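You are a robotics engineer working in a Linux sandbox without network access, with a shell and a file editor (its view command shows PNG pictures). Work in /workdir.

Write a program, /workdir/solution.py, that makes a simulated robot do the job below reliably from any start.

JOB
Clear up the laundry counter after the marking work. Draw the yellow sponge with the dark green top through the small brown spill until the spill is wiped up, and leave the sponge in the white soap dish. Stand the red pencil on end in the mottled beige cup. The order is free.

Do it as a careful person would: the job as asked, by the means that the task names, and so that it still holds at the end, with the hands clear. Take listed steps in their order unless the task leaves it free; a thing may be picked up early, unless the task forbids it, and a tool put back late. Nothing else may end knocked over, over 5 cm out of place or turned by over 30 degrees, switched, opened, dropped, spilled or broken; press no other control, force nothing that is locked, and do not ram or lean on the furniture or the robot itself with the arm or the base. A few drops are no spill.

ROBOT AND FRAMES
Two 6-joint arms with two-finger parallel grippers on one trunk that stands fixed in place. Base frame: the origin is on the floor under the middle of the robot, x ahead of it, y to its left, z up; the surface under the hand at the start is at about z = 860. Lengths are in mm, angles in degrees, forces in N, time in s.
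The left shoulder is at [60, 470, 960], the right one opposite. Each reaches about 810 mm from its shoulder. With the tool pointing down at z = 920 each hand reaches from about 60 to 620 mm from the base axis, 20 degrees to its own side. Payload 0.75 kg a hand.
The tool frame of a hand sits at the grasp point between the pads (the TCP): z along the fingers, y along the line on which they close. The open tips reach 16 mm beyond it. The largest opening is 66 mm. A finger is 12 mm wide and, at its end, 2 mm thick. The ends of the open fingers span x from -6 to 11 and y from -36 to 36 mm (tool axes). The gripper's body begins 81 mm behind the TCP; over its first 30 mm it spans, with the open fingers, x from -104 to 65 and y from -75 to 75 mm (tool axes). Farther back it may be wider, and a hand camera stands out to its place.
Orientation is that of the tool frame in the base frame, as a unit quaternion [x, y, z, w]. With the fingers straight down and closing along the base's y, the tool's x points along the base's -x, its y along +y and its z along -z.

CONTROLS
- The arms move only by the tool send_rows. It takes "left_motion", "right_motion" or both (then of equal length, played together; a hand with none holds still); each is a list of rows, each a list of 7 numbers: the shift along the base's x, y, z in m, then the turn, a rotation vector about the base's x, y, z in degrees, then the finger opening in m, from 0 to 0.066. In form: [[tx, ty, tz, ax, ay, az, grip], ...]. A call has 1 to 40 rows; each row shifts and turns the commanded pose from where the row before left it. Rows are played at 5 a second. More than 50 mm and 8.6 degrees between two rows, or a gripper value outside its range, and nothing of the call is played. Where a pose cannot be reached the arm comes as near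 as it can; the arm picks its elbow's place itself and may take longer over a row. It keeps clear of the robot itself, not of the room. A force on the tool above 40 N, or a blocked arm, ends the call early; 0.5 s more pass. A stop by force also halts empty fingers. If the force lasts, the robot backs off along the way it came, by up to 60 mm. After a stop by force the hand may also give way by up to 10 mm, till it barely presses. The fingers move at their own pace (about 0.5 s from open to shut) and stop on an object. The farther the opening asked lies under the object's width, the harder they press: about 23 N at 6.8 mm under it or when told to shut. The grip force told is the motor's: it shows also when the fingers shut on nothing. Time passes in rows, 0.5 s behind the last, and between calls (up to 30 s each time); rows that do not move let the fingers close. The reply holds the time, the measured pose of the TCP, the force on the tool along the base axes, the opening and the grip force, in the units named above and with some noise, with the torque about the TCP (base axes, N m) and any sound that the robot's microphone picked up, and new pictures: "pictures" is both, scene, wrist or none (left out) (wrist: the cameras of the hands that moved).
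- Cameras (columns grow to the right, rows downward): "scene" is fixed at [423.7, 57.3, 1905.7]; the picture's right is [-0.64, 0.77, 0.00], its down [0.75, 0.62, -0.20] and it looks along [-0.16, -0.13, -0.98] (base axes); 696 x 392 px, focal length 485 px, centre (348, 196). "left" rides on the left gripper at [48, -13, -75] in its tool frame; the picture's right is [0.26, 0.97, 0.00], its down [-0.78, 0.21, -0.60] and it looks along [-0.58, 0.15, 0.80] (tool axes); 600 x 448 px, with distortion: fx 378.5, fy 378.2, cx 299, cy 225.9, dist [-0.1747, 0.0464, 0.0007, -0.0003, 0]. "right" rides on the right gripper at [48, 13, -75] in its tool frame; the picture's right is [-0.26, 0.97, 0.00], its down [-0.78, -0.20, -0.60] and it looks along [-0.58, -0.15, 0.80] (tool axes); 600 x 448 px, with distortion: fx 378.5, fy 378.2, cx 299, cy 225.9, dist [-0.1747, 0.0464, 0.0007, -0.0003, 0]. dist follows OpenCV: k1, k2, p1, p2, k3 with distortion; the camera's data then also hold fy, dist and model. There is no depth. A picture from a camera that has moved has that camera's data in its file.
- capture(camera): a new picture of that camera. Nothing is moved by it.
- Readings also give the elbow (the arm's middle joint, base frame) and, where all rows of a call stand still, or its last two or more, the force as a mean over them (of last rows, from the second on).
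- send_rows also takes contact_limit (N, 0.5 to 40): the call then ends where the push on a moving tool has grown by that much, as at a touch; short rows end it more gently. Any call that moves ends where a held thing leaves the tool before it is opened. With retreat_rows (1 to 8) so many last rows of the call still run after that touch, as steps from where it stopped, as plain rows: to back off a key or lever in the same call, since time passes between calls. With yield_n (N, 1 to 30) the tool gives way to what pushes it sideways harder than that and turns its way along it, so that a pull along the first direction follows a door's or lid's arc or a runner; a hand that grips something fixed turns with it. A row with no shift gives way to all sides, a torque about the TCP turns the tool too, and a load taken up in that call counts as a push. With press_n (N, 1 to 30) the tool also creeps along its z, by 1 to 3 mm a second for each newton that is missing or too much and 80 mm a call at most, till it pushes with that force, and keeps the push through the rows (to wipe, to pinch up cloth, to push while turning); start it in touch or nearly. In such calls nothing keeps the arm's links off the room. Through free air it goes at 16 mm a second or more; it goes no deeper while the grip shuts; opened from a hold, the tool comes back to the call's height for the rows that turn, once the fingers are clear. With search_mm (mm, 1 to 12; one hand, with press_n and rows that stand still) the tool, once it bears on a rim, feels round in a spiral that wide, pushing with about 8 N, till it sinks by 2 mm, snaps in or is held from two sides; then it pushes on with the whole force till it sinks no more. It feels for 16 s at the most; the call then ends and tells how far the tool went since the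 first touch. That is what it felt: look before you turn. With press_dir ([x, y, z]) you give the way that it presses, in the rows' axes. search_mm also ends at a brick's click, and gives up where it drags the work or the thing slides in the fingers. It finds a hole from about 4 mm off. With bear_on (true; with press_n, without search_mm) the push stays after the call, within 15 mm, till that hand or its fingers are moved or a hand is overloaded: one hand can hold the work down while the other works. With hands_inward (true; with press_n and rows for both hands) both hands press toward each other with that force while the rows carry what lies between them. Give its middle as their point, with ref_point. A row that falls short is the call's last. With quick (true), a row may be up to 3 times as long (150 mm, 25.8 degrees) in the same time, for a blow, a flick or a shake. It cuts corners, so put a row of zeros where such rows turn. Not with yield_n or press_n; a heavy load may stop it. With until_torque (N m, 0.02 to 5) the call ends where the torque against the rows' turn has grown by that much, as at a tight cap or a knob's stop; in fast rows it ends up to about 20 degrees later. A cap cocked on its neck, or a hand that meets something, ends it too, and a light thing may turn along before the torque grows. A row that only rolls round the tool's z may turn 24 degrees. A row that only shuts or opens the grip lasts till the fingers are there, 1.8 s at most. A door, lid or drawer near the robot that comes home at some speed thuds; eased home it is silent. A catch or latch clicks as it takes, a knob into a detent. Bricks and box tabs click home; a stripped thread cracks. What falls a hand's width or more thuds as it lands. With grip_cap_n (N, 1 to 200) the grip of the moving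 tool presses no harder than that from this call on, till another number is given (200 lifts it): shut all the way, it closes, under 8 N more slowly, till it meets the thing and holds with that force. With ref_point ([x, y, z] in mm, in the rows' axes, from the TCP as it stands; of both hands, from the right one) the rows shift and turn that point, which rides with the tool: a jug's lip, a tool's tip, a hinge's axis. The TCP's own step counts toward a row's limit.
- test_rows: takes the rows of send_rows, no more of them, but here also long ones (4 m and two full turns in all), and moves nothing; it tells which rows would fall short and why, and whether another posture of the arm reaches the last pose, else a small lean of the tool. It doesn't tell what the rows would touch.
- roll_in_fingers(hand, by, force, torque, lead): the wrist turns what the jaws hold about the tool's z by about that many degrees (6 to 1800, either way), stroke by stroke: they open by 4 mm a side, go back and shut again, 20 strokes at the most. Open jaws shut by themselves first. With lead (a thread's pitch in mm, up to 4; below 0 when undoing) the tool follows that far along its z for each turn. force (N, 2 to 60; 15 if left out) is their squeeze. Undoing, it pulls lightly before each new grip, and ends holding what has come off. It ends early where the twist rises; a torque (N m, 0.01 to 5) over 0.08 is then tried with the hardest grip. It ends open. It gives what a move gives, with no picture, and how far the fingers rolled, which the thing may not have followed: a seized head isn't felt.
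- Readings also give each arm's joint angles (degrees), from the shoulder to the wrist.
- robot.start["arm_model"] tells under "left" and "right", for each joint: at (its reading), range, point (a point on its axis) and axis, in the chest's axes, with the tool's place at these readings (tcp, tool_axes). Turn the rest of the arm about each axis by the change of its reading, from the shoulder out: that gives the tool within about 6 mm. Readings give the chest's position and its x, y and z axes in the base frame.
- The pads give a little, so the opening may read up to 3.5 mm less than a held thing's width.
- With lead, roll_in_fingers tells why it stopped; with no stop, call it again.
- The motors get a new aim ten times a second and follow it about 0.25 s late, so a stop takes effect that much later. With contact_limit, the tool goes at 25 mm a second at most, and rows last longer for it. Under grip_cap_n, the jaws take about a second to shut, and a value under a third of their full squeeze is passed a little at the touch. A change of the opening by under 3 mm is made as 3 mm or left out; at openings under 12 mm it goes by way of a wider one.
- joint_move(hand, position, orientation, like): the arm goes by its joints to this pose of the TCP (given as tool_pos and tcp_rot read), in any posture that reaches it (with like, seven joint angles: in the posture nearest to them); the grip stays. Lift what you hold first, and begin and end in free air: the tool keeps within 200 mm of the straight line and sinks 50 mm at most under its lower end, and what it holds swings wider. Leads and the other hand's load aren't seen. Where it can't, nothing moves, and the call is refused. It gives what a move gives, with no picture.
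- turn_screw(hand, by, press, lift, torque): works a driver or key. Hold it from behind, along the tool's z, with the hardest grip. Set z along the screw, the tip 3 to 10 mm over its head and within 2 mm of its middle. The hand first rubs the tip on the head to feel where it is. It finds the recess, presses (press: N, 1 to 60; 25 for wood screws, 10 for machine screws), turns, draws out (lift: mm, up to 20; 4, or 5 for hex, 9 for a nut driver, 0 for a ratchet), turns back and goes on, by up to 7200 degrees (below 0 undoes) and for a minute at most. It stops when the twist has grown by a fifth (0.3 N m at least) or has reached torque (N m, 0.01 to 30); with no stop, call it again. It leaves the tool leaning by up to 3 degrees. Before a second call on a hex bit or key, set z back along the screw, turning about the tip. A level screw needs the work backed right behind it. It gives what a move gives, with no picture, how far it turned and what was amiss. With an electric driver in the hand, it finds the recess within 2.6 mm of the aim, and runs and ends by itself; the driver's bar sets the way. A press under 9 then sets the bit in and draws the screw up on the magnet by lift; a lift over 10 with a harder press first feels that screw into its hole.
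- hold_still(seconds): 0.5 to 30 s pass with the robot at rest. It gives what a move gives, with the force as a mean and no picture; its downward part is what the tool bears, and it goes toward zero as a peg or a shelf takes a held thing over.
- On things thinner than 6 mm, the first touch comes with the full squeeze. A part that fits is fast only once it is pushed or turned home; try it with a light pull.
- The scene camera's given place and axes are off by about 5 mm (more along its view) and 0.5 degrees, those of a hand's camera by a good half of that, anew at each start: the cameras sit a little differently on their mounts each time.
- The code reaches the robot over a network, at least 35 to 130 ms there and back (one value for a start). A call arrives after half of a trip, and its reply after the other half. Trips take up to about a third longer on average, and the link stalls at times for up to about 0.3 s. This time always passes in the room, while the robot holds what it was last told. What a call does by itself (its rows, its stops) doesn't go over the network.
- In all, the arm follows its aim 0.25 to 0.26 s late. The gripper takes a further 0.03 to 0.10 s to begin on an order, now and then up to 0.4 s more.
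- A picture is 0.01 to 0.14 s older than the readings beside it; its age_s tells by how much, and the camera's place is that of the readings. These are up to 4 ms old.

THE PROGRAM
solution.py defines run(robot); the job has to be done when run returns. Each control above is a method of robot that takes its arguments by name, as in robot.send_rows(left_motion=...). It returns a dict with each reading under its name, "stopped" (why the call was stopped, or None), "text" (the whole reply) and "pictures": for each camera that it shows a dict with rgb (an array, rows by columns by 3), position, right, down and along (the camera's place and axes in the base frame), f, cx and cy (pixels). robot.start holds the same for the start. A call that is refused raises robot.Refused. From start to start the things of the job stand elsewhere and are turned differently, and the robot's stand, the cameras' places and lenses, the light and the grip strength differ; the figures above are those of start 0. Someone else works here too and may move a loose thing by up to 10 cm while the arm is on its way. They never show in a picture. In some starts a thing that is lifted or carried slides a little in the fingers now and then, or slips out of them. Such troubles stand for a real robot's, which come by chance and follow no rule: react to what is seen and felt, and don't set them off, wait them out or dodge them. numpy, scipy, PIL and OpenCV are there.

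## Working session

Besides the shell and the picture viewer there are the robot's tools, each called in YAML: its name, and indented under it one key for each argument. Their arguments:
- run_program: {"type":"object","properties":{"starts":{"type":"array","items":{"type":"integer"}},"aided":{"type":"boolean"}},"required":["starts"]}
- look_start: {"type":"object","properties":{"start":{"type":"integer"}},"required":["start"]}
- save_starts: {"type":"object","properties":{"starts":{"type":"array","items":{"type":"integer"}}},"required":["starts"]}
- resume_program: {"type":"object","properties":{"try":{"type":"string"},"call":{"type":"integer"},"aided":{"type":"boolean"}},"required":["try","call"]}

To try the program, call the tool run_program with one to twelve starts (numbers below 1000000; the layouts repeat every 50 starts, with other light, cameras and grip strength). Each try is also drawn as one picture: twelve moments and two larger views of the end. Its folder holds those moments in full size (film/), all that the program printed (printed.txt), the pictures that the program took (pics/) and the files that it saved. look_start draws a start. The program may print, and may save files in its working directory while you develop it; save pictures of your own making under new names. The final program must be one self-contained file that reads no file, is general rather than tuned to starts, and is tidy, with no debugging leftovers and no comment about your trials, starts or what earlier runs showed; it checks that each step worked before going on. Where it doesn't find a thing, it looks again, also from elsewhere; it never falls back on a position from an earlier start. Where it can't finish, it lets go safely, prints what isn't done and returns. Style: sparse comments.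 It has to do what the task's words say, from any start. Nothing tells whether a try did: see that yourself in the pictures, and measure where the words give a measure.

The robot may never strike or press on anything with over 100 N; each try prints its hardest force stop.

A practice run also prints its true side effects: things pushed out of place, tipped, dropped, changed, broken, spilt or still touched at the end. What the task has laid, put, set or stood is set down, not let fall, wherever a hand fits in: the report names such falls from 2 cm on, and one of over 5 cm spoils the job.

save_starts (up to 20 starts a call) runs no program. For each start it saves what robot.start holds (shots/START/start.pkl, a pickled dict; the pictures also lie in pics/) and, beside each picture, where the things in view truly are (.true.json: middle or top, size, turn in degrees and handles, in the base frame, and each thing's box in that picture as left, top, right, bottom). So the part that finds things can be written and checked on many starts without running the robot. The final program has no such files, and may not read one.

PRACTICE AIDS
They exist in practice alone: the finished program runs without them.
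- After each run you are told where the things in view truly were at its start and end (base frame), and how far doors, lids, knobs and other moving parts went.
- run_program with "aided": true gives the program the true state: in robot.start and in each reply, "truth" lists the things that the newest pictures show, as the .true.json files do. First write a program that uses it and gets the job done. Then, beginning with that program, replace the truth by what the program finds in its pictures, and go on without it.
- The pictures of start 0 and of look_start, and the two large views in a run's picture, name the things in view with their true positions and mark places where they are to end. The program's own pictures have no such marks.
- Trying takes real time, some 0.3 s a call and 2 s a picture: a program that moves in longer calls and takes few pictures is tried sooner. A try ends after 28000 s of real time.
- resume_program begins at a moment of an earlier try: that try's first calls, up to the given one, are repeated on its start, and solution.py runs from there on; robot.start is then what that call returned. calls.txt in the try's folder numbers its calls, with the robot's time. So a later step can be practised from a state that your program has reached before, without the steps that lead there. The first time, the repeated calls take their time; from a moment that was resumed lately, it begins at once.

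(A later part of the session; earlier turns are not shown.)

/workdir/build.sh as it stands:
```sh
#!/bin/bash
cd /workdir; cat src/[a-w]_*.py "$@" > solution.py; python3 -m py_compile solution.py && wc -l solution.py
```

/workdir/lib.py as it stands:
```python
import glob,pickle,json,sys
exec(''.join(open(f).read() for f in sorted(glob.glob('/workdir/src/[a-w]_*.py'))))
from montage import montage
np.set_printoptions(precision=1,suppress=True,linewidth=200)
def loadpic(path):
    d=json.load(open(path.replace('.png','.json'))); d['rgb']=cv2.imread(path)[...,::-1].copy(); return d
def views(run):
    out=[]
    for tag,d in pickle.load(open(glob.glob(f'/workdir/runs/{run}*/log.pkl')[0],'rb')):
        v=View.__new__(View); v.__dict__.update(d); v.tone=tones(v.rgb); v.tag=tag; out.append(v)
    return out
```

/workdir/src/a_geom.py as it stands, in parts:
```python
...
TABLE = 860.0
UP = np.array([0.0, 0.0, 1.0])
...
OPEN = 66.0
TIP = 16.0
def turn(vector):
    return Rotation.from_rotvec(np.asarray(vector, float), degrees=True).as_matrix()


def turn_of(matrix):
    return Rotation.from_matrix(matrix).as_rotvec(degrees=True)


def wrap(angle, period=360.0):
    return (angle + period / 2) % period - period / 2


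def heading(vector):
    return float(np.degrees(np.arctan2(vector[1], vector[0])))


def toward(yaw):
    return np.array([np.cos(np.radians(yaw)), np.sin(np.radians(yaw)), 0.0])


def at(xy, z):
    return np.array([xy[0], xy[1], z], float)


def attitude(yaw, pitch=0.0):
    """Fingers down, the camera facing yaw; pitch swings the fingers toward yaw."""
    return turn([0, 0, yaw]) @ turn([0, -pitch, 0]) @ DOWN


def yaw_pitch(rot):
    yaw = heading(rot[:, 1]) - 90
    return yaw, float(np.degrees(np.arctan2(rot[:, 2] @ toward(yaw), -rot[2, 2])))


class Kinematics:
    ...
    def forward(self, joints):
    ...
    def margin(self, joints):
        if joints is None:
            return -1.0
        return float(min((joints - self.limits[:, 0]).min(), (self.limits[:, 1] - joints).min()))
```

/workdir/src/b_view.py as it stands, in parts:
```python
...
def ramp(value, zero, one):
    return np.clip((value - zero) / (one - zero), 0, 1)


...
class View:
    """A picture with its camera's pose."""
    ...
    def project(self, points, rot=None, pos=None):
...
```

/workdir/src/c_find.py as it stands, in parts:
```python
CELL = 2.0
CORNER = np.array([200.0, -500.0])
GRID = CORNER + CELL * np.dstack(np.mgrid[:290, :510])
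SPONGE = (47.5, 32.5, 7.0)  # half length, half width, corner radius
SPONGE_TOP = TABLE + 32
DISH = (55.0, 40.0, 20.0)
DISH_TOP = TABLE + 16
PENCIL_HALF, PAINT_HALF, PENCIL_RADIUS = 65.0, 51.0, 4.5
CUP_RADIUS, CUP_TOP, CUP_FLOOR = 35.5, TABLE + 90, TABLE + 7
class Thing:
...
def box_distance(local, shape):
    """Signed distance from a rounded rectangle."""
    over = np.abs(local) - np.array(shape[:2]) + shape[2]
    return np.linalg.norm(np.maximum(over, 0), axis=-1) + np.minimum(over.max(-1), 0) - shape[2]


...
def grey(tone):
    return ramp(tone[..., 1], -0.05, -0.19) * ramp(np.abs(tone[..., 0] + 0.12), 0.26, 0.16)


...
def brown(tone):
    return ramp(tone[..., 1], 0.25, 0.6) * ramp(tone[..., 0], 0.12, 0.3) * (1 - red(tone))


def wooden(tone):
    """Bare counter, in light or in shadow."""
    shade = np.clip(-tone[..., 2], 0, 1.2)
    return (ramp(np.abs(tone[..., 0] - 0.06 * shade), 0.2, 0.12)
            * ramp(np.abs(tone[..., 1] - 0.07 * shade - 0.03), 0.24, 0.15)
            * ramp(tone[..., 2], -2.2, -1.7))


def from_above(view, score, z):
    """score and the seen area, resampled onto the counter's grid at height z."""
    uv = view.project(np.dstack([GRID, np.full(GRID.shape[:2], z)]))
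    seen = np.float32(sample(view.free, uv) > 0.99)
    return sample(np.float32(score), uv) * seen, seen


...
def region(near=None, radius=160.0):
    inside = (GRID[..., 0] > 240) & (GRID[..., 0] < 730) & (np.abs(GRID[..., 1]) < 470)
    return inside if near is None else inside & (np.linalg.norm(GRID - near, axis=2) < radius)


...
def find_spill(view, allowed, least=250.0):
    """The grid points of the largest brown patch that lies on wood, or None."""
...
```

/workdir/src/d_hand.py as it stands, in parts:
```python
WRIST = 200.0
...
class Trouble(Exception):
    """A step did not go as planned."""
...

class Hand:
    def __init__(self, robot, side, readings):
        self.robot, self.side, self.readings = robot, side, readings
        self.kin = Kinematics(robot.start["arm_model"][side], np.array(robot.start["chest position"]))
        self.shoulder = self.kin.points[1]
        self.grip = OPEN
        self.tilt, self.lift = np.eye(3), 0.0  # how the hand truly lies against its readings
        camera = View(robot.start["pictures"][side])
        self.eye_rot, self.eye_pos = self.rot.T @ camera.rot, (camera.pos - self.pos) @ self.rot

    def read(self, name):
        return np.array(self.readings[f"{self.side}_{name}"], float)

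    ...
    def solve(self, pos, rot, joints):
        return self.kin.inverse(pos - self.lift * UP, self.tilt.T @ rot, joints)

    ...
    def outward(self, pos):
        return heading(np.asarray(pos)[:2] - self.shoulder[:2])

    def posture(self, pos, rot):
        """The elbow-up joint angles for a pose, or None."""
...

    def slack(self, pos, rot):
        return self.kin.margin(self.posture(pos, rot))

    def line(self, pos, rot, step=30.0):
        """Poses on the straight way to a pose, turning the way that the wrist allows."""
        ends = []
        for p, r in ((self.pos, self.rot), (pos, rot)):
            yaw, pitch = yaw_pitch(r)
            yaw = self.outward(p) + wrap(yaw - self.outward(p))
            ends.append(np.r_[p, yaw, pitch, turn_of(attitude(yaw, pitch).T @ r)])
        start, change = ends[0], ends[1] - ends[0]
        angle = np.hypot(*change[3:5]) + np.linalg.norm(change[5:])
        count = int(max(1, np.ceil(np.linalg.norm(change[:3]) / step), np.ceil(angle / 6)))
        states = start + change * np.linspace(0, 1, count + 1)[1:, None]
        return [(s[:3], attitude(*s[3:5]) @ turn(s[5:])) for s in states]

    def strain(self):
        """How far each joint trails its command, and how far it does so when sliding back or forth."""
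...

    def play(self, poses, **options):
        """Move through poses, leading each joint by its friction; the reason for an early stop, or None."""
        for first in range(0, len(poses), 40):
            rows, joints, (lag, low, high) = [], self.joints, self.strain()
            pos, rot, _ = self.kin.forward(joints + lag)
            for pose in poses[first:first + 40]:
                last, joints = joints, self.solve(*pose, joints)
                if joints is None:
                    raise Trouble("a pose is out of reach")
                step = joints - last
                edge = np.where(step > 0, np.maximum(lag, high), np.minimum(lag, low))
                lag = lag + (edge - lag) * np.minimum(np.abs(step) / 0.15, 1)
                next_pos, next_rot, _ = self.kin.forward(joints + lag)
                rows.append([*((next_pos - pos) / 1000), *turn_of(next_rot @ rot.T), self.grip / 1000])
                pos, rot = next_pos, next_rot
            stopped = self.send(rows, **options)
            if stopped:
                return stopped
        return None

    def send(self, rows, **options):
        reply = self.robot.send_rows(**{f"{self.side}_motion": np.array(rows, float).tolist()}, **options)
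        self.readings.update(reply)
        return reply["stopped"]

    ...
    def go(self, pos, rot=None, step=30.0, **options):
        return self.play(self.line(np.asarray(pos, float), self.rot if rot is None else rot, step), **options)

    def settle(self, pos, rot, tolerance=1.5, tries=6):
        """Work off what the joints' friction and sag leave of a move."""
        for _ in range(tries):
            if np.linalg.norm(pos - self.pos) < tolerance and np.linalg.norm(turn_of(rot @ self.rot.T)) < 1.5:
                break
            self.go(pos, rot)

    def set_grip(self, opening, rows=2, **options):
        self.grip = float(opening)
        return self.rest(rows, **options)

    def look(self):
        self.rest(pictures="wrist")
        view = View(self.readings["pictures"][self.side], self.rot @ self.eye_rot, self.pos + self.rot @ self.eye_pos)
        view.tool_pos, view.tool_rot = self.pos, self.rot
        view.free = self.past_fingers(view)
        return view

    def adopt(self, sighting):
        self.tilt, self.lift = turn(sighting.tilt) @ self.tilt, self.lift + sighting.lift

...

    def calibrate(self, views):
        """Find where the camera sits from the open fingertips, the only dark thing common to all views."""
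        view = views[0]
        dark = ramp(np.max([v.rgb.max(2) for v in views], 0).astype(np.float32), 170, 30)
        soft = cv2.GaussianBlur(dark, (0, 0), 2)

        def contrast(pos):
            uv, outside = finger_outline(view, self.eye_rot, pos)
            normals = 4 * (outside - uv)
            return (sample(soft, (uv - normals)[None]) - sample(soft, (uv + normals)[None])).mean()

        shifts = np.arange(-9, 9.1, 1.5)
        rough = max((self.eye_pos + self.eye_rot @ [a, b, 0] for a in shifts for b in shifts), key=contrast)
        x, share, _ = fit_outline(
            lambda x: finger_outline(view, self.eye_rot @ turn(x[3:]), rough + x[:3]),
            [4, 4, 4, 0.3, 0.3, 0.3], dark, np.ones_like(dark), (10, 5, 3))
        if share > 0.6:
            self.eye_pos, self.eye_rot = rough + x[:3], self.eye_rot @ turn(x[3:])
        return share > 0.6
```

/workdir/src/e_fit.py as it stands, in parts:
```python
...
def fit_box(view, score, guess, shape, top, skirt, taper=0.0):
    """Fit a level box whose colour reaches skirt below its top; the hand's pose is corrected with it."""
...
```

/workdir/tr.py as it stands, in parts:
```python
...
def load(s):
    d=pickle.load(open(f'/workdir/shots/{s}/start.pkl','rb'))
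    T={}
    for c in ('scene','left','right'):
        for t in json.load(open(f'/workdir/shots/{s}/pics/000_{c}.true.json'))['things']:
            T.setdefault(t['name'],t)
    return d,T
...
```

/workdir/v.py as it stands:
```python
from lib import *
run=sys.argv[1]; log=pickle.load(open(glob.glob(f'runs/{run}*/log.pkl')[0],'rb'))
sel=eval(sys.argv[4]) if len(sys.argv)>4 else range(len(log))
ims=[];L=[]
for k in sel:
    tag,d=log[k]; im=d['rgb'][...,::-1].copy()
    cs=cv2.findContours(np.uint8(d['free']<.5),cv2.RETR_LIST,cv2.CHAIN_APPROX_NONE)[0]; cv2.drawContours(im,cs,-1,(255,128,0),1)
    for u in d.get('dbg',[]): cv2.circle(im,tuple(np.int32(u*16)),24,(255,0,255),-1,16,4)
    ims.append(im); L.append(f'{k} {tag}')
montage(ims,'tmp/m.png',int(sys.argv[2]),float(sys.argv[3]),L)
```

```bash
cd /workdir && python3 - <<'E'
s=open('src/d_hand.py').read()
a=s.index("    def slack(self"); b=s.index("    def line(self")
s=s[:a]+'''    def reaches(self, pos, rot):
        joints = self.posture(pos, rot)
        return self.kin.margin(joints) > 2 and joints[4] > 12

    def lean_to_reach(self, pos, rot, pivot, most=40):
        """The least outward lean about pivot that brings a pose within reach, and that pose; or None."""
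        for lean in range(0, most + 1, 4):
            swing = turn(-lean * toward(self.outward(pivot) + 90))
            pose = pivot + swing @ (pos - pivot), swing @ rot
            if self.reaches(*pose):
                return lean, pose
        return None

    def sweep(self, postures):
        """Poses on the way through postures, with the joints turning evenly."""
        poses = []
        for start, end in zip([self.joints] + postures, postures):
            speeds = [self.kin.forward(joints)[2] @ (end - start) for joints in np.linspace(start, end, 5)]
            count = max(max(np.linalg.norm(s[:3]) / 30, np.linalg.norm(s[3:]) / 6, 1) for s in speeds)
            for joints in np.linspace(start, end, int(np.ceil(count)) + 1)[1:]:
                pos, rot, _ = self.kin.forward(joints)
                poses.append((pos + self.lift * UP, self.tilt @ rot))
        return poses

'''+s[b:]
s=s.replace("> 615:","> 597:")
s=s.replace("\n\nclass Hand:",'''

def block(xs, ys, zs):
    """Points that fill a box."""
    axes = [np.linspace(low, high, int((high - low) / 28) + 2) for low, high in (xs, ys, zs)]
    return np.stack(np.meshgrid(*axes), -1).reshape(-1, 3)


BODY = np.vstack([block((-28, 28), (-76, 76), (-108, -81)), block((38, 66), (-26, 26), (-98, -68)),
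                  block((-120, -40), (-26, 26), (-140, -90)), block((-45, 45), (-45, 45), (-245, -130))])


def hull(pos, rot, opening, load=()):
    """Points all over the gripper and what it holds."""
    finger = np.array([(x, opening / 2 + y, z) for xs, ys, z in (
        ((-2, 8), (0, 3), TIP), ((-12, 14), (0, 14), -12), ((-28, 28), (0, 27), -42)) for x in xs for y in ys])
    return pos + np.vstack([BODY, finger, finger * [1, -1, 1], *load]) @ rot.T


class Hand:''')
s=s.replace('''    def calibrate(self''','''    def hide(self, view, load=()):
        """Mark what this arm covers in another camera's picture."""
        wrist, elbow = self.pos - WRIST * self.rot[:, 2], self.read("elbow")
        cube = block((-45, 45), (-45, 45), (-45, 45))
        parts = (hull(self.pos, self.rot, self.width, load), np.vstack([wrist + cube, elbow + cube]),
                 np.vstack([elbow + cube, self.shoulder + cube]))
        for points in parts:
            cv2.fillConvexPoly(view.free, cv2.convexHull(np.int32(view.project(points))), 0)

    def calibrate(self''')
s=s.replace("        self.grip = OPEN\n","        self.grip, self.load = OPEN, []\n")
s=s.replace("def hide(self, view, load=()):","def hide(self, view):").replace("self.width, load), np","self.width, self.load), np")
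open('src/d_hand.py','w').write(s)
E
cat >> src/e_fit.py <<'E'


def fit_dish(view, guess):
    return fit_box(view, grey(view.tone), guess, DISH, DISH_TOP, 15.0, taper=5.0)
E
cat > src/f_counter.py <<'E'


FINDERS = {"sponge": find_sponge, "dish": find_dish, "pencil": find_pencil, "cup": find_cup}
SOLIDS = {"sponge": (SPONGE, SPONGE_TOP), "dish": (DISH, DISH_TOP), "cup": ((CUP_RADIUS,) * 3, CUP_TOP),
          "pencil": ((PENCIL_HALF, PENCIL_RADIUS, 0.0), TABLE + 2 * PENCIL_RADIUS)}
CLUTTER_TOP = TABLE + 130


class Counter:
    """What lies where, and how the hands get about between it."""

    def __init__(self, robot):
        self.robot, readings = robot, dict(robot.start)
        self.left, self.right = (Hand(robot, side, readings) for side in ("left", "right"))
        self.things, self.shift = {}, np.zeros(3)
        self.clutter, self.front = np.full(GRID.shape[:2], 999.0), CORNER[0]

    def home(self, hand):
        return at(hand.shoulder[:2] + [170, 0], 1130), attitude(0)

    def get_ready(self):
        for hand in (self.left, self.right):
            views = [View(self.robot.start["pictures"][hand.side])]
            pos, rot = self.home(hand)
            for stop in ((hand.pos + pos) / 2 + [40, 0, 0], pos):
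                hand.go(stop, rot)
                views.append(hand.look())
            hand.calibrate(views)

    def picture(self):
        view = View(self.robot.capture(camera="scene")["pictures"]["scene"])
        view.pos += self.shift
        self.left.hide(view)
        self.right.hide(view)
        return view

    def survey(self):
        """Note the things of the job, and treat all else that stands on the counter as tall."""
        view = self.picture()
        self.things = {name: finder(view, region()) for name, finder in FINDERS.items()}
        wood, seen = from_above(view, wooden(view.tone), TABLE)
        middle = np.abs(GRID[0, :, 1]) < 330
        self.front = GRID[np.argmax(wood[:, middle].mean(1) > 0.55), 0, 0]
        flat = from_above(view, np.maximum(brown(view.tone), ramp(view.tone[..., 0], -0.2, -0.4)
                                           * ramp(view.tone[..., 1], -0.1, 0.1)), TABLE)[0]
        other = (wood + flat < 0.5) & (seen > 0) & (GRID[..., 0] > self.front + 20)
        for name, thing in self.things.items():
            if thing:
                shape, top = SOLIDS[name]
                for z in (TABLE, top):
                    spots = view.pos[:2] + (GRID - view.pos[:2]) * (view.pos[2] - z) / (view.pos[2] - TABLE)
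                    other &= box_distance(thing.local(spots), shape) > 8
        other = ndimage.binary_opening(other, iterations=6)
        self.clutter = CELL * ndimage.distance_transform_edt(~other)
        return view

    def gap(self, points, skip=()):
        """The least distance of points from the things on the counter."""
        cells = np.clip(np.int32((points[:, :2] - CORNER) / CELL), 0, np.array(GRID.shape[:2]) - 1)
        gaps = [np.maximum(self.clutter[tuple(cells.T)], points[:, 2] - CLUTTER_TOP)]
        for name, thing in self.things.items():
            if thing and name not in skip:
                shape, top = SOLIDS[name]
                gaps.append(np.maximum(box_distance(thing.local(points), shape), points[:, 2] - top))
        return float(np.min(gaps))

    def travel(self, hand, pos, rot, skip=()):
        """Take a hand to a pose by the lowest way that is clear."""
        def room(pose):
            points = hull(*pose, hand.grip, hand.load)
            return min(self.gap(points, skip), points[:, 2].min() - TABLE)

        goal = hand.posture(pos, rot)
        if goal is None:
            raise Trouble("a place is out of reach")
        enough, ways = min(25, room((hand.pos, hand.rot)) - 3, room((pos, rot)) - 3), []
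        for rise in (0, 30, 60, 100, 150):
            z = min(hand.pos[2], pos[2]) + rise
            stops = [self.raised(hand, *pose, z) for pose in ((hand.pos, hand.rot), (pos, rot)) if pose[0][2] < z]
            way = hand.sweep([stop for stop in stops if stop is not None] + [goal])
            ways.append((min(map(room, way)), way))
            if ways[-1][0] >= enough:
                break
        if hand.play(max(ways, key=lambda w: w[0])[1]):
            raise Trouble("the arm was stopped on its way")

    def raised(self, hand, pos, rot, z):
        for back in range(0, 121, 20):
            above = at(pos, z) - back * toward(hand.outward(pos))
            if hand.reaches(above, rot):
                return hand.posture(above, rot)
        return None

    def park(self, hand):
        self.travel(hand, *self.home(hand))
E
cat > src/g_sponge.py <<'E'


SQUEEZE = 46.0
GRIP_DEPTH = 6.0  # of the TCP under the sponge's top


class SpongeJob:
    def __init__(self, counter):
        self.counter, self.hand = counter, counter.right
        self.held_pos = self.held_rot = None

    def sight(self, name, guess, yaw, pitch, back):
        """Look at the sponge or the dish from about where the hand will work on it."""
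        hand, rot = self.hand, attitude(yaw, pitch)
        target = at(guess.xy, SPONGE_TOP)
        found = hand.lean_to_reach(target - back * (rot[:, 2] + 0.25 * toward(yaw)), rot, target)
        if not found:
            raise Trouble(f"the {name} is out of reach")
        self.counter.travel(hand, *found[1])
        view = hand.look()
        fit = fit_sponge if name == "sponge" else fit_dish
        rough = FINDERS[name](view, region(guess.xy))
        sighting = (rough and fit(view, rough)) or fit(view, guess)
        if not sighting:
            raise Trouble(f"the {name} is not where it was")
        hand.adopt(sighting)
        self.counter.things[name] = sighting
        return sighting

    def entry(self, sponge, yaw, pitch, side):
        """The fingers open no wider than the sponge: one goes down first and pushes it, then the other follows."""
        tip, poses = np.array([8.0, side * OPEN / 2, TIP]), []
        stages = [(9, -14, 18), (9, 9, 18), (4, 9, 18), (0, 9, 18), (-4, 9, 18)]
        stages += [(-4 - 8 * k, 9 + 3 * k, 18 * (1 - k)) for k in np.linspace(0, 1, 9)[1:]]
        stages += [(-12, depth, 0) for depth in (15, 19, 23)]
        for out, depth, roll in stages:
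            rot = turn(-side * roll * toward(yaw)) @ attitude(yaw, pitch)
            place = at(sponge.xy, SPONGE_TOP - depth) + side * (OPEN / 2 + out) * toward(yaw + 90)
            poses.append((place - rot @ tip, rot))
        return poses

    def entry_cost(self, sponge, yaw, pitch, side):
        poses = self.entry(sponge, yaw, pitch, side)
        poses = [poses[k] for k in (0, 1, 4, -1)]
        if not all(self.hand.reaches(*pose) for pose in poses):
            return np.inf
        gap = min(self.counter.gap(hull(*pose, OPEN), ("sponge",)) for pose in poses)
        pushed = sponge.xy - side * 12 * toward(yaw + 90)[:2]
        return (2 * max(0, 20 - gap) + 0.1 * abs(wrap(yaw - self.hand.outward(sponge.xy)))
                + 0.5 * max(0, self.counter.front + 50 - pushed[0]))

    def dish_pose(self, dish, held_pos, held_rot):
        """The cost and the pose for setting the held sponge into the dish."""
        best = (np.inf, None)
        middle = at(dish.xy, SPONGE_TOP + 4)
        for yaw in (dish.yaw, dish.yaw + 180):
            rot = turn([0, 0, yaw]) @ held_rot.T
            found = self.hand.lean_to_reach(middle - rot @ held_pos, rot, middle - 16 * UP, 28)
            if found:
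                lean, (pos, rot) = found
                pos = pos + UP * 30 * np.sin(np.radians(lean))
                gap = self.counter.gap(hull(pos, rot, OPEN), ("sponge", "dish"))
                cost = lean + 2 * max(0, 20 - gap) + 0.03 * abs(wrap(yaw - self.hand.outward(dish.xy)))
                best = min(best, (cost, (pos, rot)), key=lambda b: b[0])
        return best

    def choose_grasp(self, sponge, dish, spill):
        options = []
        for pitch in (40, 32, 24, 12):
            rot = attitude(0, pitch)
            later = self.dish_pose(dish, rot.T @ [0, 0, GRIP_DEPTH], rot.T)[0] + 0.1 * abs(pitch - 32)
            if spill is not None:
                middle = at(spill.mean(0), SPONGE_TOP - GRIP_DEPTH)
                found = self.hand.lean_to_reach(middle, attitude(self.hand.outward(middle), pitch), middle)
                later += 2 * found[0] if found else 99
            options += [(min(later, 200) + self.entry_cost(sponge, yaw, pitch, side), yaw, pitch, side)
                        for yaw in (sponge.yaw, sponge.yaw + 180) for side in (1, -1)]
        cost, *grasp = min(options)
        return grasp if np.isfinite(cost) else None

    def take(self, sponge, dish, spill):
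        hand = self.hand
        yaw, pitch, side = self.choose_grasp(sponge, dish, spill)
        for back in (110, 55):
            sponge = self.sight("sponge", sponge, yaw, pitch, back)
            yaw += wrap(sponge.yaw - yaw, 180)
        poses = self.entry(sponge, yaw, pitch, side)
        for pose in poses[:2]:
            hand.go(*pose, step=10)
            hand.settle(*pose, tolerance=2)
        hand.play(poses[2:])
        hand.settle(*poses[-1], tolerance=2, tries=2)
        hand.set_grip(SQUEEZE, 3)
        top = at(sponge.xy, SPONGE_TOP) - side * 12 * toward(yaw + 90)
        self.held_pos = (top - hand.pos) @ hand.rot * [1, 0, 1]
        self.held_rot = attitude(0, yaw_pitch(hand.rot)[1]).T
        hand.load = [self.held_pos + block((-48, 48), (-33, 33), (-32, 0)) @ self.held_rot.T]
        hand.go(hand.pos + 30 * UP)

    def strokes(self, spill):
        """The poses at both ends of a stroke across the spill, with the sponge flat on the counter."""
        best, hand = (np.inf, None), self.hand
        for swing in (0, 15, -15, 30, -30, 45, -45):
            yaw = hand.outward(spill.mean(0)) + swing
            local = Thing(spill.mean(0), yaw).local(spill)
            low, high = local.min(0), local.max(0)
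            short = np.clip(36 - (high[0] - low[0]) / 2, 0, 12)
            middle = at(spill.mean(0), SPONGE_TOP) + toward(yaw) * ((low[0] + high[0]) / 2 - short)
            rot = turn([0, 0, yaw]) @ self.held_rot.T
            cost, ends = 0.1 * abs(swing), []
            for side, edge in ((-1, low[1]), (1, high[1])):
                choices = []
                for beyond in (36, 25, 12, 0, -12):
                    top = middle + toward(yaw + 90) * (edge + side * beyond)
                    found = hand.lean_to_reach(top - rot @ self.held_pos, rot, top - 32 * UP, 16)
                    if found:
                        gap = self.counter.gap(hull(*found[1], SQUEEZE, hand.load), ("sponge",))
                        choices.append((0.3 * (36 - beyond) + 2 * max(0, 14 - gap) + 2 * found[0], found[1]))
                price, pose = min(choices, key=lambda c: c[0], default=(np.inf, None))
                cost, ends = cost + price, ends + [pose]
            best = min(best, (cost, ends), key=lambda b: b[0])
        if best[1] is None:
            raise Trouble("the spill is out of reach")
        return best[1]

    def wipe(self, spill, press):
        hand = self.hand
        start, end = self.strokes(spill)
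        self.counter.travel(hand, start[0] + 28 * UP, start[1], ("sponge",))
        hand.go(start[0] - press * UP, start[1], step=8)
        hand.settle(start[0] - press * UP, start[1], tolerance=2.5, tries=2)
        for pos, rot in (end, start):
            hand.go(pos - press * UP, rot, step=10)
        hand.go(hand.pos + 30 * UP)

    def let_go(self):
        """Open, then free one finger after the other, since the sponge fills the whole opening."""
        hand = self.hand
        hand.set_grip(OPEN, 3)
        hand.load = []
        hand.go(hand.pos - 45 * hand.rot[:, 2], step=6)
E
cat > exp/dbg.py <<'E'


import pickle
np.set_printoptions(precision=1,suppress=True,linewidth=200)
LOG=[]
def keep(tag,v,**extra):
    LOG.append((tag,{**{k:x for k,x in v.__dict__.items() if k!='tone'},**extra}))
def truth(rd,name): return [t for t in rd.get('truth',[]) if t['name']==name]
def tr_sponge(rd):
    t=truth(rd,'sponge')
    return t and (np.int32(t[0]['centre']).tolist(),[int(c[2]) for c in t[0]['corners']],t[0]['top_z'],round(heading(np.subtract(*t[0]['corners'][:2]))%90))
def show(tag,h): print(tag,'t',h.readings['clock'],h.pos.round(1),np.round(yaw_pitch(h.rot),1),'F',h.read('ft_force'),'w',h.width,h.read('gripper_force'),flush=True)
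class Spy:
    def __init__(s,r): s.r=r; s.start=r.start; s.Refused=r.Refused; s.calls=[]
    def __getattr__(s,n):
        f=getattr(s.r,n)
        def g(**k):
            o=f(**k); s.calls.append((n,k,{a:b for a,b in o.items() if a!='pictures'}))
            odd=[(a,o[a]) for a in o if 'reach' in a or 'clear' in a or 'short' in a]
            if odd or o.get('stopped'): print('   !!',len(s.calls),odd,o.get('stopped'))
            return o
        return g
    def save(s): pickle.dump(({a:b for a,b in s.start.items() if a!='pictures'},s.calls),open('calls.pkl','wb')); pickle.dump(LOG,open('log.pkl','wb'))
E
cat > exp/e7.py <<'E'


def run(robot):
    robot=Spy(robot)
    try:
        C=Counter(robot); C.get_ready(); v=C.survey(); keep('scene',v,clutter=C.clutter); J=SpongeJob(C); R=C.right
        def lk(tag):
            w=R.look(); keep(tag,w,truth=R.readings.get('truth'),held=(J.held_pos,J.held_rot),eye=(R.eye_pos,R.eye_rot)); print(tag,R.pos,R.width,R.read('gripper_force'),tr_sponge(R.readings)); return w
        spill=find_spill(v,region()); sp,dish=C.things['sponge'],C.things['dish']
        yaw,pitch,side=J.choose_grasp(sp,dish,spill); print('grasp',yaw,pitch,side,C.front)
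        rot=attitude(0,pitch); pose=J.dish_pose(dish,rot.T@[0,0,GRIP_DEPTH],rot.T)[1]
        old=dish
        for back in (130,90):
            try: dish=J.sight('dish',dish,yaw_pitch(pose[1])[0],pitch,back)
            except Trouble as t: print(t)
            w=lk('dish'); fit_dish(w,dish); LOG[-1][1]['dbg']=w.dbg
            print('  dish',dish.xy,round(dish.yaw,1),round(dish.score,2),turn_of(R.tilt),round(R.lift,1),[(t['centre'],t['yaw']) for t in truth(R.readings,'soap dish')])
        fix=R.tilt,R.lift; d=dish.xy-old.xy; spill=spill+d
        J.take(sp,dish,spill); print('  at sponge',turn_of(R.tilt),round(R.lift,1)); lk('held')
        R.tilt,R.lift=fix
        J.wipe(spill,3); lk('wiped')
        pos,rot=J.dish_pose(dish,J.held_pos,J.held_rot)[1]
        C.travel(R,pos+32*UP,rot,('sponge',)); R.settle(pos+22*UP,rot); lk('over'); keep('scene',C.picture())
        R.go(pos,rot,step=5); R.settle(pos,rot,tries=2); lk('down')
        R.set_grip(66,3); lk('open')
        J.let_go(); lk('out')
        R.go(R.pos-50*R.rot[:,2]-20*toward(yaw_pitch(R.rot)[0])); lk('back')
        C.park(R); keep('scene',C.picture())
    finally: robot.save()
E
./build.sh exp/dbg.py exp/e7.py
```

```text
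924 solution.py
```

run_program:
  starts: [3,4]
  aided: true

```text
start 3: the program crashed; ended at 54 s after 35 calls; force stops 0; side effects: bath sponge is still touched; picture: runs/011_start3/film.png
truly, at the start (base frame, mm): sponge middle [391.0, -100.0, 876.0]; soap dish middle [529.0, -221.0, 868.0], turned -105.0 degrees; eye pencil middle [490.0, 125.0, 864.0], turned -97.0 degrees; brush cup middle [394.0, 211.0, 905.0], turned 16.0 degrees; ultrasonic cleaner start button middle [521.0, 320.0, 909.0], slid to -0.0 (shut 0.0, open 4.0); ultrasonic cleaner lid middle [608.0, 360.0, 984.0], turned to -0.0 degrees (shut 0.0, open 105.0)
truly, at the end (base frame, mm): sponge middle [533.0, -15.0, 879.0]; soap dish middle [529.0, -221.0, 868.0], turned -105.0 degrees; eye pencil middle [490.0, 125.0, 864.0], turned -97.0 degrees; brush cup middle [394.0, 211.0, 905.0], turned 16.0 degrees; battery charger middle [650.0, 100.0, 875.0], turned -90.0 degrees; battery charger spring contact middle [689.0, 89.0, 886.0], slid to -0.0 (shut 0.0, open 4.0); battery charger spring contact middle [689.0, 110.0, 886.0], slid to -0.0 (shut 0.0, open 4.0); battery charger spring contact middle [689.0, 131.0, 886.0], slid to -0.0 (shut 0.0, open 4.0); hand vacuum middle [750.0, -209.0, 936.0], turned -90.0 degrees; battery charger cord middle [820.0, 135.0, 891.0]; mixing cup middle [420.0, 600.0, 903.0], turned -90.0 degrees; ultrasonic cleaner start button middle [521.0, 320.0, 909.0], slid to -0.0 (shut 0.0, open 4.0); ultrasonic cleaner middle [592.0, 360.0, 920.0], turned -90.0 degrees; ultrasonic cleaner lid middle [608.0, 360.0, 984.0], turned to -0.0 degrees (shut 0.0, open 105.0); green wiping cloth middle [412.0, -422.0, 863.0], its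 own corners [[313.0, -318.0, 863.0], [307.0, -516.0, 863.0], [506.0, -522.0, 864.0], [512.0, -325.0, 865.0]], 100% lying open
truly, parts that move: ultrasonic cleaner start button slides from 0 (shut) to 4 (open) mm: -0 at the start, -0 to -0 on the way, -0 at the end; ultrasonic cleaner lid turns from 0 (shut) to 105 (open) degrees: -0 at the start, -0 to -0 on the way, -0 at the end; towel warmer door turns from 0 (shut) to 110 (open) degrees: 0 at the start, 0 to 0 on the way, 0 at the end; hand vacuum power button slides from 0 (shut) to 2 (open) mm: -0 at the start, -0 to -0 on the way, -0 at the end; mending chest top drawer slides from 0 (shut) to 420 (open) mm: 0 at the start, 0 to 0 on the way, 0 at the end; battery charger spring contact slides from 0 (shut) to 4 (open) mm: -0 at the start, -0 to -0 on the way, -0 at the end; cleaning cupboard right door turns from 0 (shut) to 100 (open) degrees: 0 at the start, 0 to 0 on the way, 0 at the end
grasp 132.0 32 -1 284.0
dish [ 505.2 -318.8  990.4] 66.0 0.1 ([391, -100, 876], [863, 863, 863, 863], 892.0, 40)
  dish [ 531.1 -215.6] 74.4 0.96 [-0.2 -0.5  0. ] -6.0 [([529.0, -221.0, 868.0], -105.0)]
dish [ 515.4 -283.3  969.1] 66.0 0.0 ([391, -100, 876], [863, 863, 863, 863], 892.0, 40)
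  dish [ 532.1 -217.5] 74.3 0.96 [-0.4 -1.2 -0. ] -4.1 [([529.0, -221.0, 868.0], -105.0)]
   !! 26 [] stopped in row 3 (right hand): the held thing left the tool; the commanded pose is now the measured one
  at sponge [-1.  -1.8  0. ] 0.4
held [ 382.5 -107.9  915.8] 46.8 6.1 ([383, -109, 906], [894, 894, 918, 893], 923.0, 44)
Traceback (most recent call last):
  File "solution.py", line 916, in run
    J.wipe(spill,3); lk('wiped')
    ~~~~~~^^^^^^^^^
  File "solution.py", line 865, in wipe
    hand.go(hand.pos + 30 * UP)
    ~~~~~~~^^^^^^^^^^^^^^^^^^^^
  File "solution.py", line 519, in go
    return self.play(self.line(np.asarray(pos, float), self.rot if rot is None else rot, step), **options)
           ~~~~~~~~~^^^^^^^^^^^^^^^^^^^^^^^^^^^^^^^^^^^^^^^^^^^^^^^^^^^^^^^^^^^^^^^^^^^^^^^^^^^^^^^^^^^^^^
  File "solution.py", line 505, in play
    stopped = self.send(rows, **options)
  File "solution.py", line 511, in send
    reply = self.robot.send_rows(**{f"{self.side}_motion": np.array(rows, float).tolist()}, **options)
  File "solution.py", line 890, in g
    o=f(**k); s.calls.append((n,k,{a:b for a,b in o.items() if a!='pictures'}))
Refused: row 1 steps farther than a row can; nothing moved

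start 4: the program crashed; ended at 56 s after 35 calls; force stops 0; side effects: bath sponge is still touched; picture: runs/011_start4/film.png
truly, at the start (base frame, mm): sponge middle [373.0, -117.0, 876.0]; soap dish middle [583.0, -133.0, 868.0], turned -62.0 degrees; eye pencil middle [306.0, 59.0, 864.0], turned -161.0 degrees; brush cup middle [329.0, 229.0, 905.0], turned 91.0 degrees; ultrasonic cleaner start button middle [521.0, 320.0, 909.0], slid to -0.0 (shut 0.0, open 4.0); green wiping cloth middle [412.0, -422.0, 863.0], its own corners [[313.0, -318.0, 863.0], [307.0, -516.0, 863.0], [506.0, -522.0, 864.0], [512.0, -325.0, 865.0]], 100% lying open
truly, at the end (base frame, mm): sponge middle [521.0, -18.0, 877.0]; soap dish middle [583.0, -133.0, 868.0], turned -62.0 degrees; eye pencil middle [306.0, 59.0, 864.0], turned -161.0 degrees; brush cup middle [329.0, 229.0, 905.0], turned 91.0 degrees; battery charger middle [650.0, 100.0, 875.0], turned -90.0 degrees; battery charger spring contact middle [689.0, 68.0, 886.0], slid to -0.0 (shut 0.0, open 4.0); battery charger spring contact middle [689.0, 89.0, 886.0], slid to -0.0 (shut 0.0, open 4.0); battery charger spring contact middle [689.0, 110.0, 886.0], slid to -0.0 (shut 0.0, open 4.0); battery charger spring contact middle [689.0, 131.0, 886.0], slid to -0.0 (shut 0.0, open 4.0); hand vacuum middle [750.0, -209.0, 936.0], turned -90.0 degrees; mixing cup middle [420.0, 600.0, 903.0], turned -90.0 degrees; battery charger cord middle [820.0, 135.0, 891.0]; ultrasonic cleaner start button middle [521.0, 320.0, 909.0], slid to -0.0 (shut 0.0, open 4.0); hand vacuum power button middle [750.0, -289.0, 1012.0], slid to -0.0 (shut 0.0, open 2.0); ultrasonic cleaner middle [592.0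, 360.0, 920.0], turned -90.0 degrees; ultrasonic cleaner lid middle [608.0, 360.0, 984.0], turned to -0.0 degrees (shut 0.0, open 105.0)
truly, parts that move: ultrasonic cleaner start button slides from 0 (shut) to 4 (open) mm: -0 at the start, -0 to -0 on the way, -0 at the end; ultrasonic cleaner lid turns from 0 (shut) to 105 (open) degrees: -0 at the start, -0 to -0 on the way, -0 at the end; towel warmer door turns from 0 (shut) to 110 (open) degrees: 0 at the start, 0 to 0 on the way, 0 at the end; hand vacuum power button slides from 0 (shut) to 2 (open) mm: -0 at the start, -0 to -0 on the way, -0 at the end; battery charger spring contact slides from 0 (shut) to 4 (open) mm: -0 at the start, -0 to -0 on the way, -0 at the end; cleaning cupboard left door turns from 0 (shut) to 100 (open) degrees: 0 at the start, 0 to 0 on the way, 0 at the end
grasp 72.0 32 -1 284.0
dish [ 608.8 -243.   979.2] 66.1 0.2 ([373, -117, 876], [863, 863, 863, 863], 892.0, 71)
  dish [ 577.3 -118.7] 115.3 0.99 [2.7 3.7 0. ] -4.7 [([583.0, -133.0, 868.0], -62.0)]
dish [ 594.3 -189.9  971. ] 66.1 0.1 ([373, -117, 876], [863, 863, 863, 863], 892.0, 71)
  dish [ 580.2 -124.9] 116.6 1.0 [ 1.6  2.9 -0. ] -1.4 [([583.0, -133.0, 868.0], -62.0)]
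  at sponge [-0.   2.1 -0. ] 2.3
held [ 362.6 -109.4  915.5] 46.8 5.8 ([362, -115, 904], [892, 891, 891, 915], 921.0, 72)
Traceback (most recent call last):
  File "solution.py", line 916, in run
    J.wipe(spill,3); lk('wiped')
    ~~~~~~^^^^^^^^^
  File "solution.py", line 865, in wipe
    hand.go(hand.pos + 30 * UP)
    ~~~~~~~^^^^^^^^^^^^^^^^^^^^
  File "solution.py", line 519, in go
    return self.play(self.line(np.asarray(pos, float), self.rot if rot is None else rot, step), **options)
           ~~~~~~~~~^^^^^^^^^^^^^^^^^^^^^^^^^^^^^^^^^^^^^^^^^^^^^^^^^^^^^^^^^^^^^^^^^^^^^^^^^^^^^^^^^^^^^^
  File "solution.py", line 505, in play
    stopped = self.send(rows, **options)
  File "solution.py", line 511, in send
    reply = self.robot.send_rows(**{f"{self.side}_motion": np.array(rows, float).tolist()}, **options)
  File "solution.py", line 890, in g
    o=f(**k); s.calls.append((n,k,{a:b for a,b in o.items() if a!='pictures'}))
Refused: row 1 steps farther than a row can; nothing moved
```

```bash
cd /workdir && python3 - <<'E'
import pickle
st,calls=pickle.load(open('runs/011_start3/calls.pkl','rb'))
for i in range(21,34):
    n,k,r=calls[i]; print(i+1,n,len(k.get('right_motion',[])),r.get('right_tool_pos'),r.get('right_gripper_width'),r.get('right_gripper_force'),r.get('right_ft_force'),r['stopped'])
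E
python3 - <<'E'
s=open('/workdir/src/d_hand.py').read()
a=s.index("    def play(self"); b=s.index("    def send(self")
s=s[:a]+'''    def rows_for(self, poses):
        """Rows through as many poses as one call takes, each joint led by its friction."""
        rows, joints, (lag, low, high) = [], self.joints, self.strain()
        pos, rot, _ = self.kin.forward(joints + lag)
        for count, pose in enumerate(poses, 1):
            last, joints = joints, self.solve(*pose, joints)
            if joints is None:
                raise Trouble("a pose is out of reach")
            step = joints - last
            edge = np.where(step > 0, np.maximum(lag, high), np.minimum(lag, low))
            lag = lag + (edge - lag) * np.minimum(np.abs(step) / 0.15, 1)
            next_pos, next_rot, _ = self.kin.forward(joints + lag)
            shift, spin = next_pos - pos, turn_of(next_rot @ rot.T)
            parts = int(max(np.linalg.norm(shift) / 48, np.linalg.norm(spin) / 8.3)) + 1
            rows += [[*(shift / 1000 / parts), *(spin / parts), self.grip / 1000]] * parts
            pos, rot = next_pos, next_rot
            if len(rows) > 34:
                break
        return rows[:40], count

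    def play(self, poses, **options):
        """Move through poses; the reason for an early stop, or None."""
        for _ in range(12):
            rows, count = self.rows_for(poses)
            stopped = self.send(rows, **options)
            if stopped and (self.load or "left the tool" not in stopped):
                return stopped
            if stopped:  # the open fingers only brushed something
                count = np.argmin([np.linalg.norm(pos - self.pos) + 3 * np.linalg.norm(turn_of(rot @ self.rot.T))
                                   for pos, rot in poses[:count]])
            poses = poses[count:]
            if not poses:
                return None
        return "the move did not come to its end"

'''+s[b:]
open('/workdir/src/d_hand.py','w').write(s)
E
./build.sh exp/dbg.py exp/e7.py
```

```text
22 send_rows 3 [405.2, -87.7, 911.3] 66.0 0.1 [5.6, 3.9, 5.4] None
23 send_rows 1 [404.4, -88.4, 910.7] 66.0 0.1 [1.4, 2.3, 0.9] None
24 send_rows 14 [380.6, -106.8, 890.3] 66.0 0.0 [3.9, 2.2, 5.2] None
25 send_rows 1 [381.5, -107.5, 884.9] 66.0 0.0 [-15.2, -9.6, 1.0] None
26 send_rows 3 [381.7, -107.3, 884.8] 46.8 5.9 [2.7, 2.7, 0.8] stopped in row 3 (right hand): the held thing left the tool; the commanded pose is now the measured one
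27 send_rows 1 [382.0, -108.3, 913.6] 46.8 5.8 [-0.8, -1.1, -8.7] None
28 send_rows 1 [382.5, -107.9, 915.4] 46.8 6.1 [-0.9, -1.3, -9.8] None
29 send_rows 15 [542.1, -15.4, 910.6] 46.8 6.2 [4.6, 3.0, 5.7] None
30 send_rows 4 [538.8, -14.5, 882.6] 46.8 5.9 [14.7, 11.0, 2.9] None
31 send_rows 1 [538.3, -16.3, 882.1] 46.8 6.4 [-20.3, -14.4, -3.0] None
32 send_rows 1 [540.7, -15.6, 884.8] 46.8 6.3 [-23.9, -18.6, -1.6] None
33 send_rows 13 [428.8, 43.7, 890.4] 46.8 5.8 [18.2, 21.9, -2.1] None
34 send_rows 13 [536.4, -15.8, 885.1] 46.8 6.3 [-22.9, -18.1, -1.4] None
939 solution.py
```

run_program:
  starts: [3,4]
  aided: true

```text
start 3: the program ran to its end; ended at 77 s after 53 calls; force stops 0; side effects: none; picture: runs/012_start3/film.png
truly, at the start (base frame, mm): sponge middle [391.0, -100.0, 876.0]; soap dish middle [529.0, -221.0, 868.0], turned -105.0 degrees; eye pencil middle [490.0, 125.0, 864.0], turned -97.0 degrees; brush cup middle [394.0, 211.0, 905.0], turned 16.0 degrees; ultrasonic cleaner start button middle [521.0, 320.0, 909.0], slid to -0.0 (shut 0.0, open 4.0); ultrasonic cleaner lid middle [608.0, 360.0, 984.0], turned to -0.0 degrees (shut 0.0, open 105.0)
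truly, at the end (base frame, mm): sponge middle [527.0, -222.0, 880.0]; soap dish middle [527.0, -222.0, 868.0], turned -104.0 degrees; eye pencil middle [490.0, 125.0, 864.0], turned -97.0 degrees; brush cup middle [394.0, 211.0, 905.0], turned 16.0 degrees; mixing cup middle [420.0, 600.0, 903.0], turned -90.0 degrees; green wiping cloth middle [412.0, -422.0, 863.0], its own corners [[313.0, -318.0, 863.0], [307.0, -516.0, 863.0], [506.0, -522.0, 864.0], [512.0, -325.0, 865.0]], 100% lying open; ultrasonic cleaner start button middle [521.0, 320.0, 909.0], slid to -0.0 (shut 0.0, open 4.0); towel warmer door middle [577.0, -661.0, 1059.0], turned to 0.0 degrees (shut 0.0, open 110.0); ultrasonic cleaner lid middle [608.0, 360.0, 984.0], turned to -0.0 degrees (shut 0.0, open 105.0)
truly, parts that move: ultrasonic cleaner start button slides from 0 (shut) to 4 (open) mm: -0 at the start, -0 to -0 on the way, -0 at the end; ultrasonic cleaner lid turns from 0 (shut) to 105 (open) degrees: -0 at the start, -0 to -0 on the way, -0 at the end; towel warmer door turns from 0 (shut) to 110 (open) degrees: 0 at the start, 0 to 0 on the way, 0 at the end; hand vacuum power button slides from 0 (shut) to 2 (open) mm: -0 at the start, -0 to -0 on the way, -0 at the end; mending chest top drawer slides from 0 (shut) to 420 (open) mm: 0 at the start, 0 to 0 on the way, 0 at the end; battery charger spring contact slides from 0 (shut) to 4 (open) mm: -0 at the start, -0 to -0 on the way, -0 at the end; cleaning cupboard right door turns from 0 (shut) to 100 (open) degrees: 0 at the start, 0 to 0 on the way, 0 at the end
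grasp 132.0 32 -1 284.0
dish [ 505.2 -318.3  990.5] 66.0 0.1 ([391, -100, 876], [863, 863, 863, 863], 892.0, 40)
  dish [ 531.5 -216.3] 74.3 0.95 [-0.4 -0.7  0. ] -5.1 [([529.0, -221.0, 868.0], -105.0)]
dish [ 517.7 -284.9  969.5] 66.0 0.0 ([391, -100, 876], [863, 863, 863, 863], 892.0, 40)
  dish [ 531.8 -218.2] 74.4 0.97 [-0.7 -1.1  0. ] -3.6 [([529.0, -221.0, 868.0], -105.0)]
   !! 27 [] stopped in row 3 (right hand): the held thing left the tool; the commanded pose is now the measured one
  at sponge [-1.2 -1.7  0. ] 0.5
held [ 385.2 -106.1  914.6] 46.5 6.4 ([386, -108, 904], [891, 892, 916, 890], 921.0, 44)
wiped [538.9 -17.2 911.2] 46.5 6.8 ([536, -17, 908], [896, 894, 894, 921], 925.0, 66)
over [ 531.  -219.8  912.5] 46.5 6.0 ([528, -222, 907], [895, 894, 894, 919], 924.0, 77)
down [ 531.2 -219.6  890.8] 46.5 5.4 ([528, -221, 885], [873, 872, 872, 897], 902.0, 77)
open [ 531.3 -218.8  891.1] 66.0 0.0 ([529, -221, 880], [893, 893, 867, 867], 896.0, 77)
out [ 523.3 -241.5  919.4] 66.0 0.1 ([527, -222, 880], [867, 867, 882, 867], 896.0, 77)
back [ 511.3 -287.2  963.4] 66.0 0.0 ([527, -222, 880], [867, 867, 882, 867], 896.0, 77)

start 4: the program crashed; ended at 56 s after 35 calls; force stops 0; side effects: bath sponge is still touched; picture: runs/012_start4/film.png
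truly, at the start (base frame, mm): sponge middle [373.0, -117.0, 876.0]; soap dish middle [583.0, -133.0, 868.0], turned -62.0 degrees; eye pencil middle [306.0, 59.0, 864.0], turned -161.0 degrees; brush cup middle [329.0, 229.0, 905.0], turned 91.0 degrees; ultrasonic cleaner start button middle [521.0, 320.0, 909.0], slid to -0.0 (shut 0.0, open 4.0); green wiping cloth middle [412.0, -422.0, 863.0], its own corners [[313.0, -318.0, 863.0], [307.0, -516.0, 863.0], [506.0, -522.0, 864.0], [512.0, -325.0, 865.0]], 100% lying open
truly, at the end (base frame, mm): sponge middle [522.0, -19.0, 908.0]; soap dish middle [583.0, -133.0, 868.0], turned -62.0 degrees; eye pencil middle [306.0, 59.0, 864.0], turned -161.0 degrees; brush cup middle [329.0, 229.0, 905.0], turned 91.0 degrees; battery charger middle [650.0, 100.0, 875.0], turned -90.0 degrees; battery charger spring contact middle [689.0, 68.0, 886.0], slid to -0.0 (shut 0.0, open 4.0); battery charger spring contact middle [689.0, 89.0, 886.0], slid to -0.0 (shut 0.0, open 4.0); battery charger spring contact middle [689.0, 110.0, 886.0], slid to -0.0 (shut 0.0, open 4.0); battery charger spring contact middle [689.0, 131.0, 886.0], slid to -0.0 (shut 0.0, open 4.0); hand vacuum middle [750.0, -209.0, 936.0], turned -90.0 degrees; mixing cup middle [420.0, 600.0, 903.0], turned -90.0 degrees; battery charger cord middle [820.0, 135.0, 891.0]; hand vacuum power button middle [750.0, -289.0, 1012.0], slid to -0.0 (shut 0.0, open 2.0); ultrasonic cleaner middle [592.0, 360.0, 920.0], turned -90.0 degrees; ultrasonic cleaner lid middle [608.0, 360.0, 984.0], turned to -0.0 degrees (shut 0.0, open 105.0); battery charger plug middle [888.0, 140.0, 1020.0], turned -90.0 degrees
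truly, parts that move: ultrasonic cleaner start button slides from 0 (shut) to 4 (open) mm: -0 at the start, -0 to -0 on the way, -0 at the end; ultrasonic cleaner lid turns from 0 (shut) to 105 (open) degrees: -0 at the start, -0 to -0 on the way, -0 at the end; towel warmer door turns from 0 (shut) to 110 (open) degrees: 0 at the start, 0 to 0 on the way, 0 at the end; hand vacuum power button slides from 0 (shut) to 2 (open) mm: -0 at the start, -0 to -0 on the way, -0 at the end; battery charger spring contact slides from 0 (shut) to 4 (open) mm: -0 at the start, -0 to -0 on the way, -0 at the end; cleaning cupboard left door turns from 0 (shut) to 100 (open) degrees: 0 at the start, 0 to 0 on the way, 0 at the end
grasp 72.0 32 -1 284.0
dish [ 608.9 -240.7  977.6] 66.1 0.0 ([373, -117, 876], [863, 863, 863, 863], 892.0, 71)
  dish [ 577.3 -118.8] 115.3 0.99 [2.5 3.9 0. ] -4.8 [([583.0, -133.0, 868.0], -62.0)]
dish [ 594.4 -191.3  966.2] 66.1 0.0 ([373, -117, 876], [863, 863, 863, 863], 892.0, 71)
  dish [ 580.1 -125.2] 116.6 0.99 [ 1.6  2.9 -0. ] -1.2 [([583.0, -133.0, 868.0], -62.0)]
  at sponge [-0.   1.9 -0. ] 2.0
held [ 361.1 -108.9  916.2] 46.8 5.9 ([361, -115, 904], [892, 891, 891, 916], 921.0, 73)
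wiped [523.6 -12.2 918.7] 46.8 5.8 ([522, -19, 908], [896, 920, 895, 896], 925.0, 51)
Traceback (most recent call last):
  File "solution.py", line 933, in run
    C.travel(R,pos+32*UP,rot,('sponge',)); R.settle(pos+22*UP,rot); lk('over'); keep('scene',C.picture())
    ~~~~~~~~^^^^^^^^^^^^^^^^^^^^^^^^^^^^^
  File "solution.py", line 726, in travel
    raise Trouble("a place is out of reach")
<run_path>.Trouble: a place is out of reach
```

```bash
cd /workdir && python3 v.py 012_start3 4 0.7
```

```text
(no output)
```

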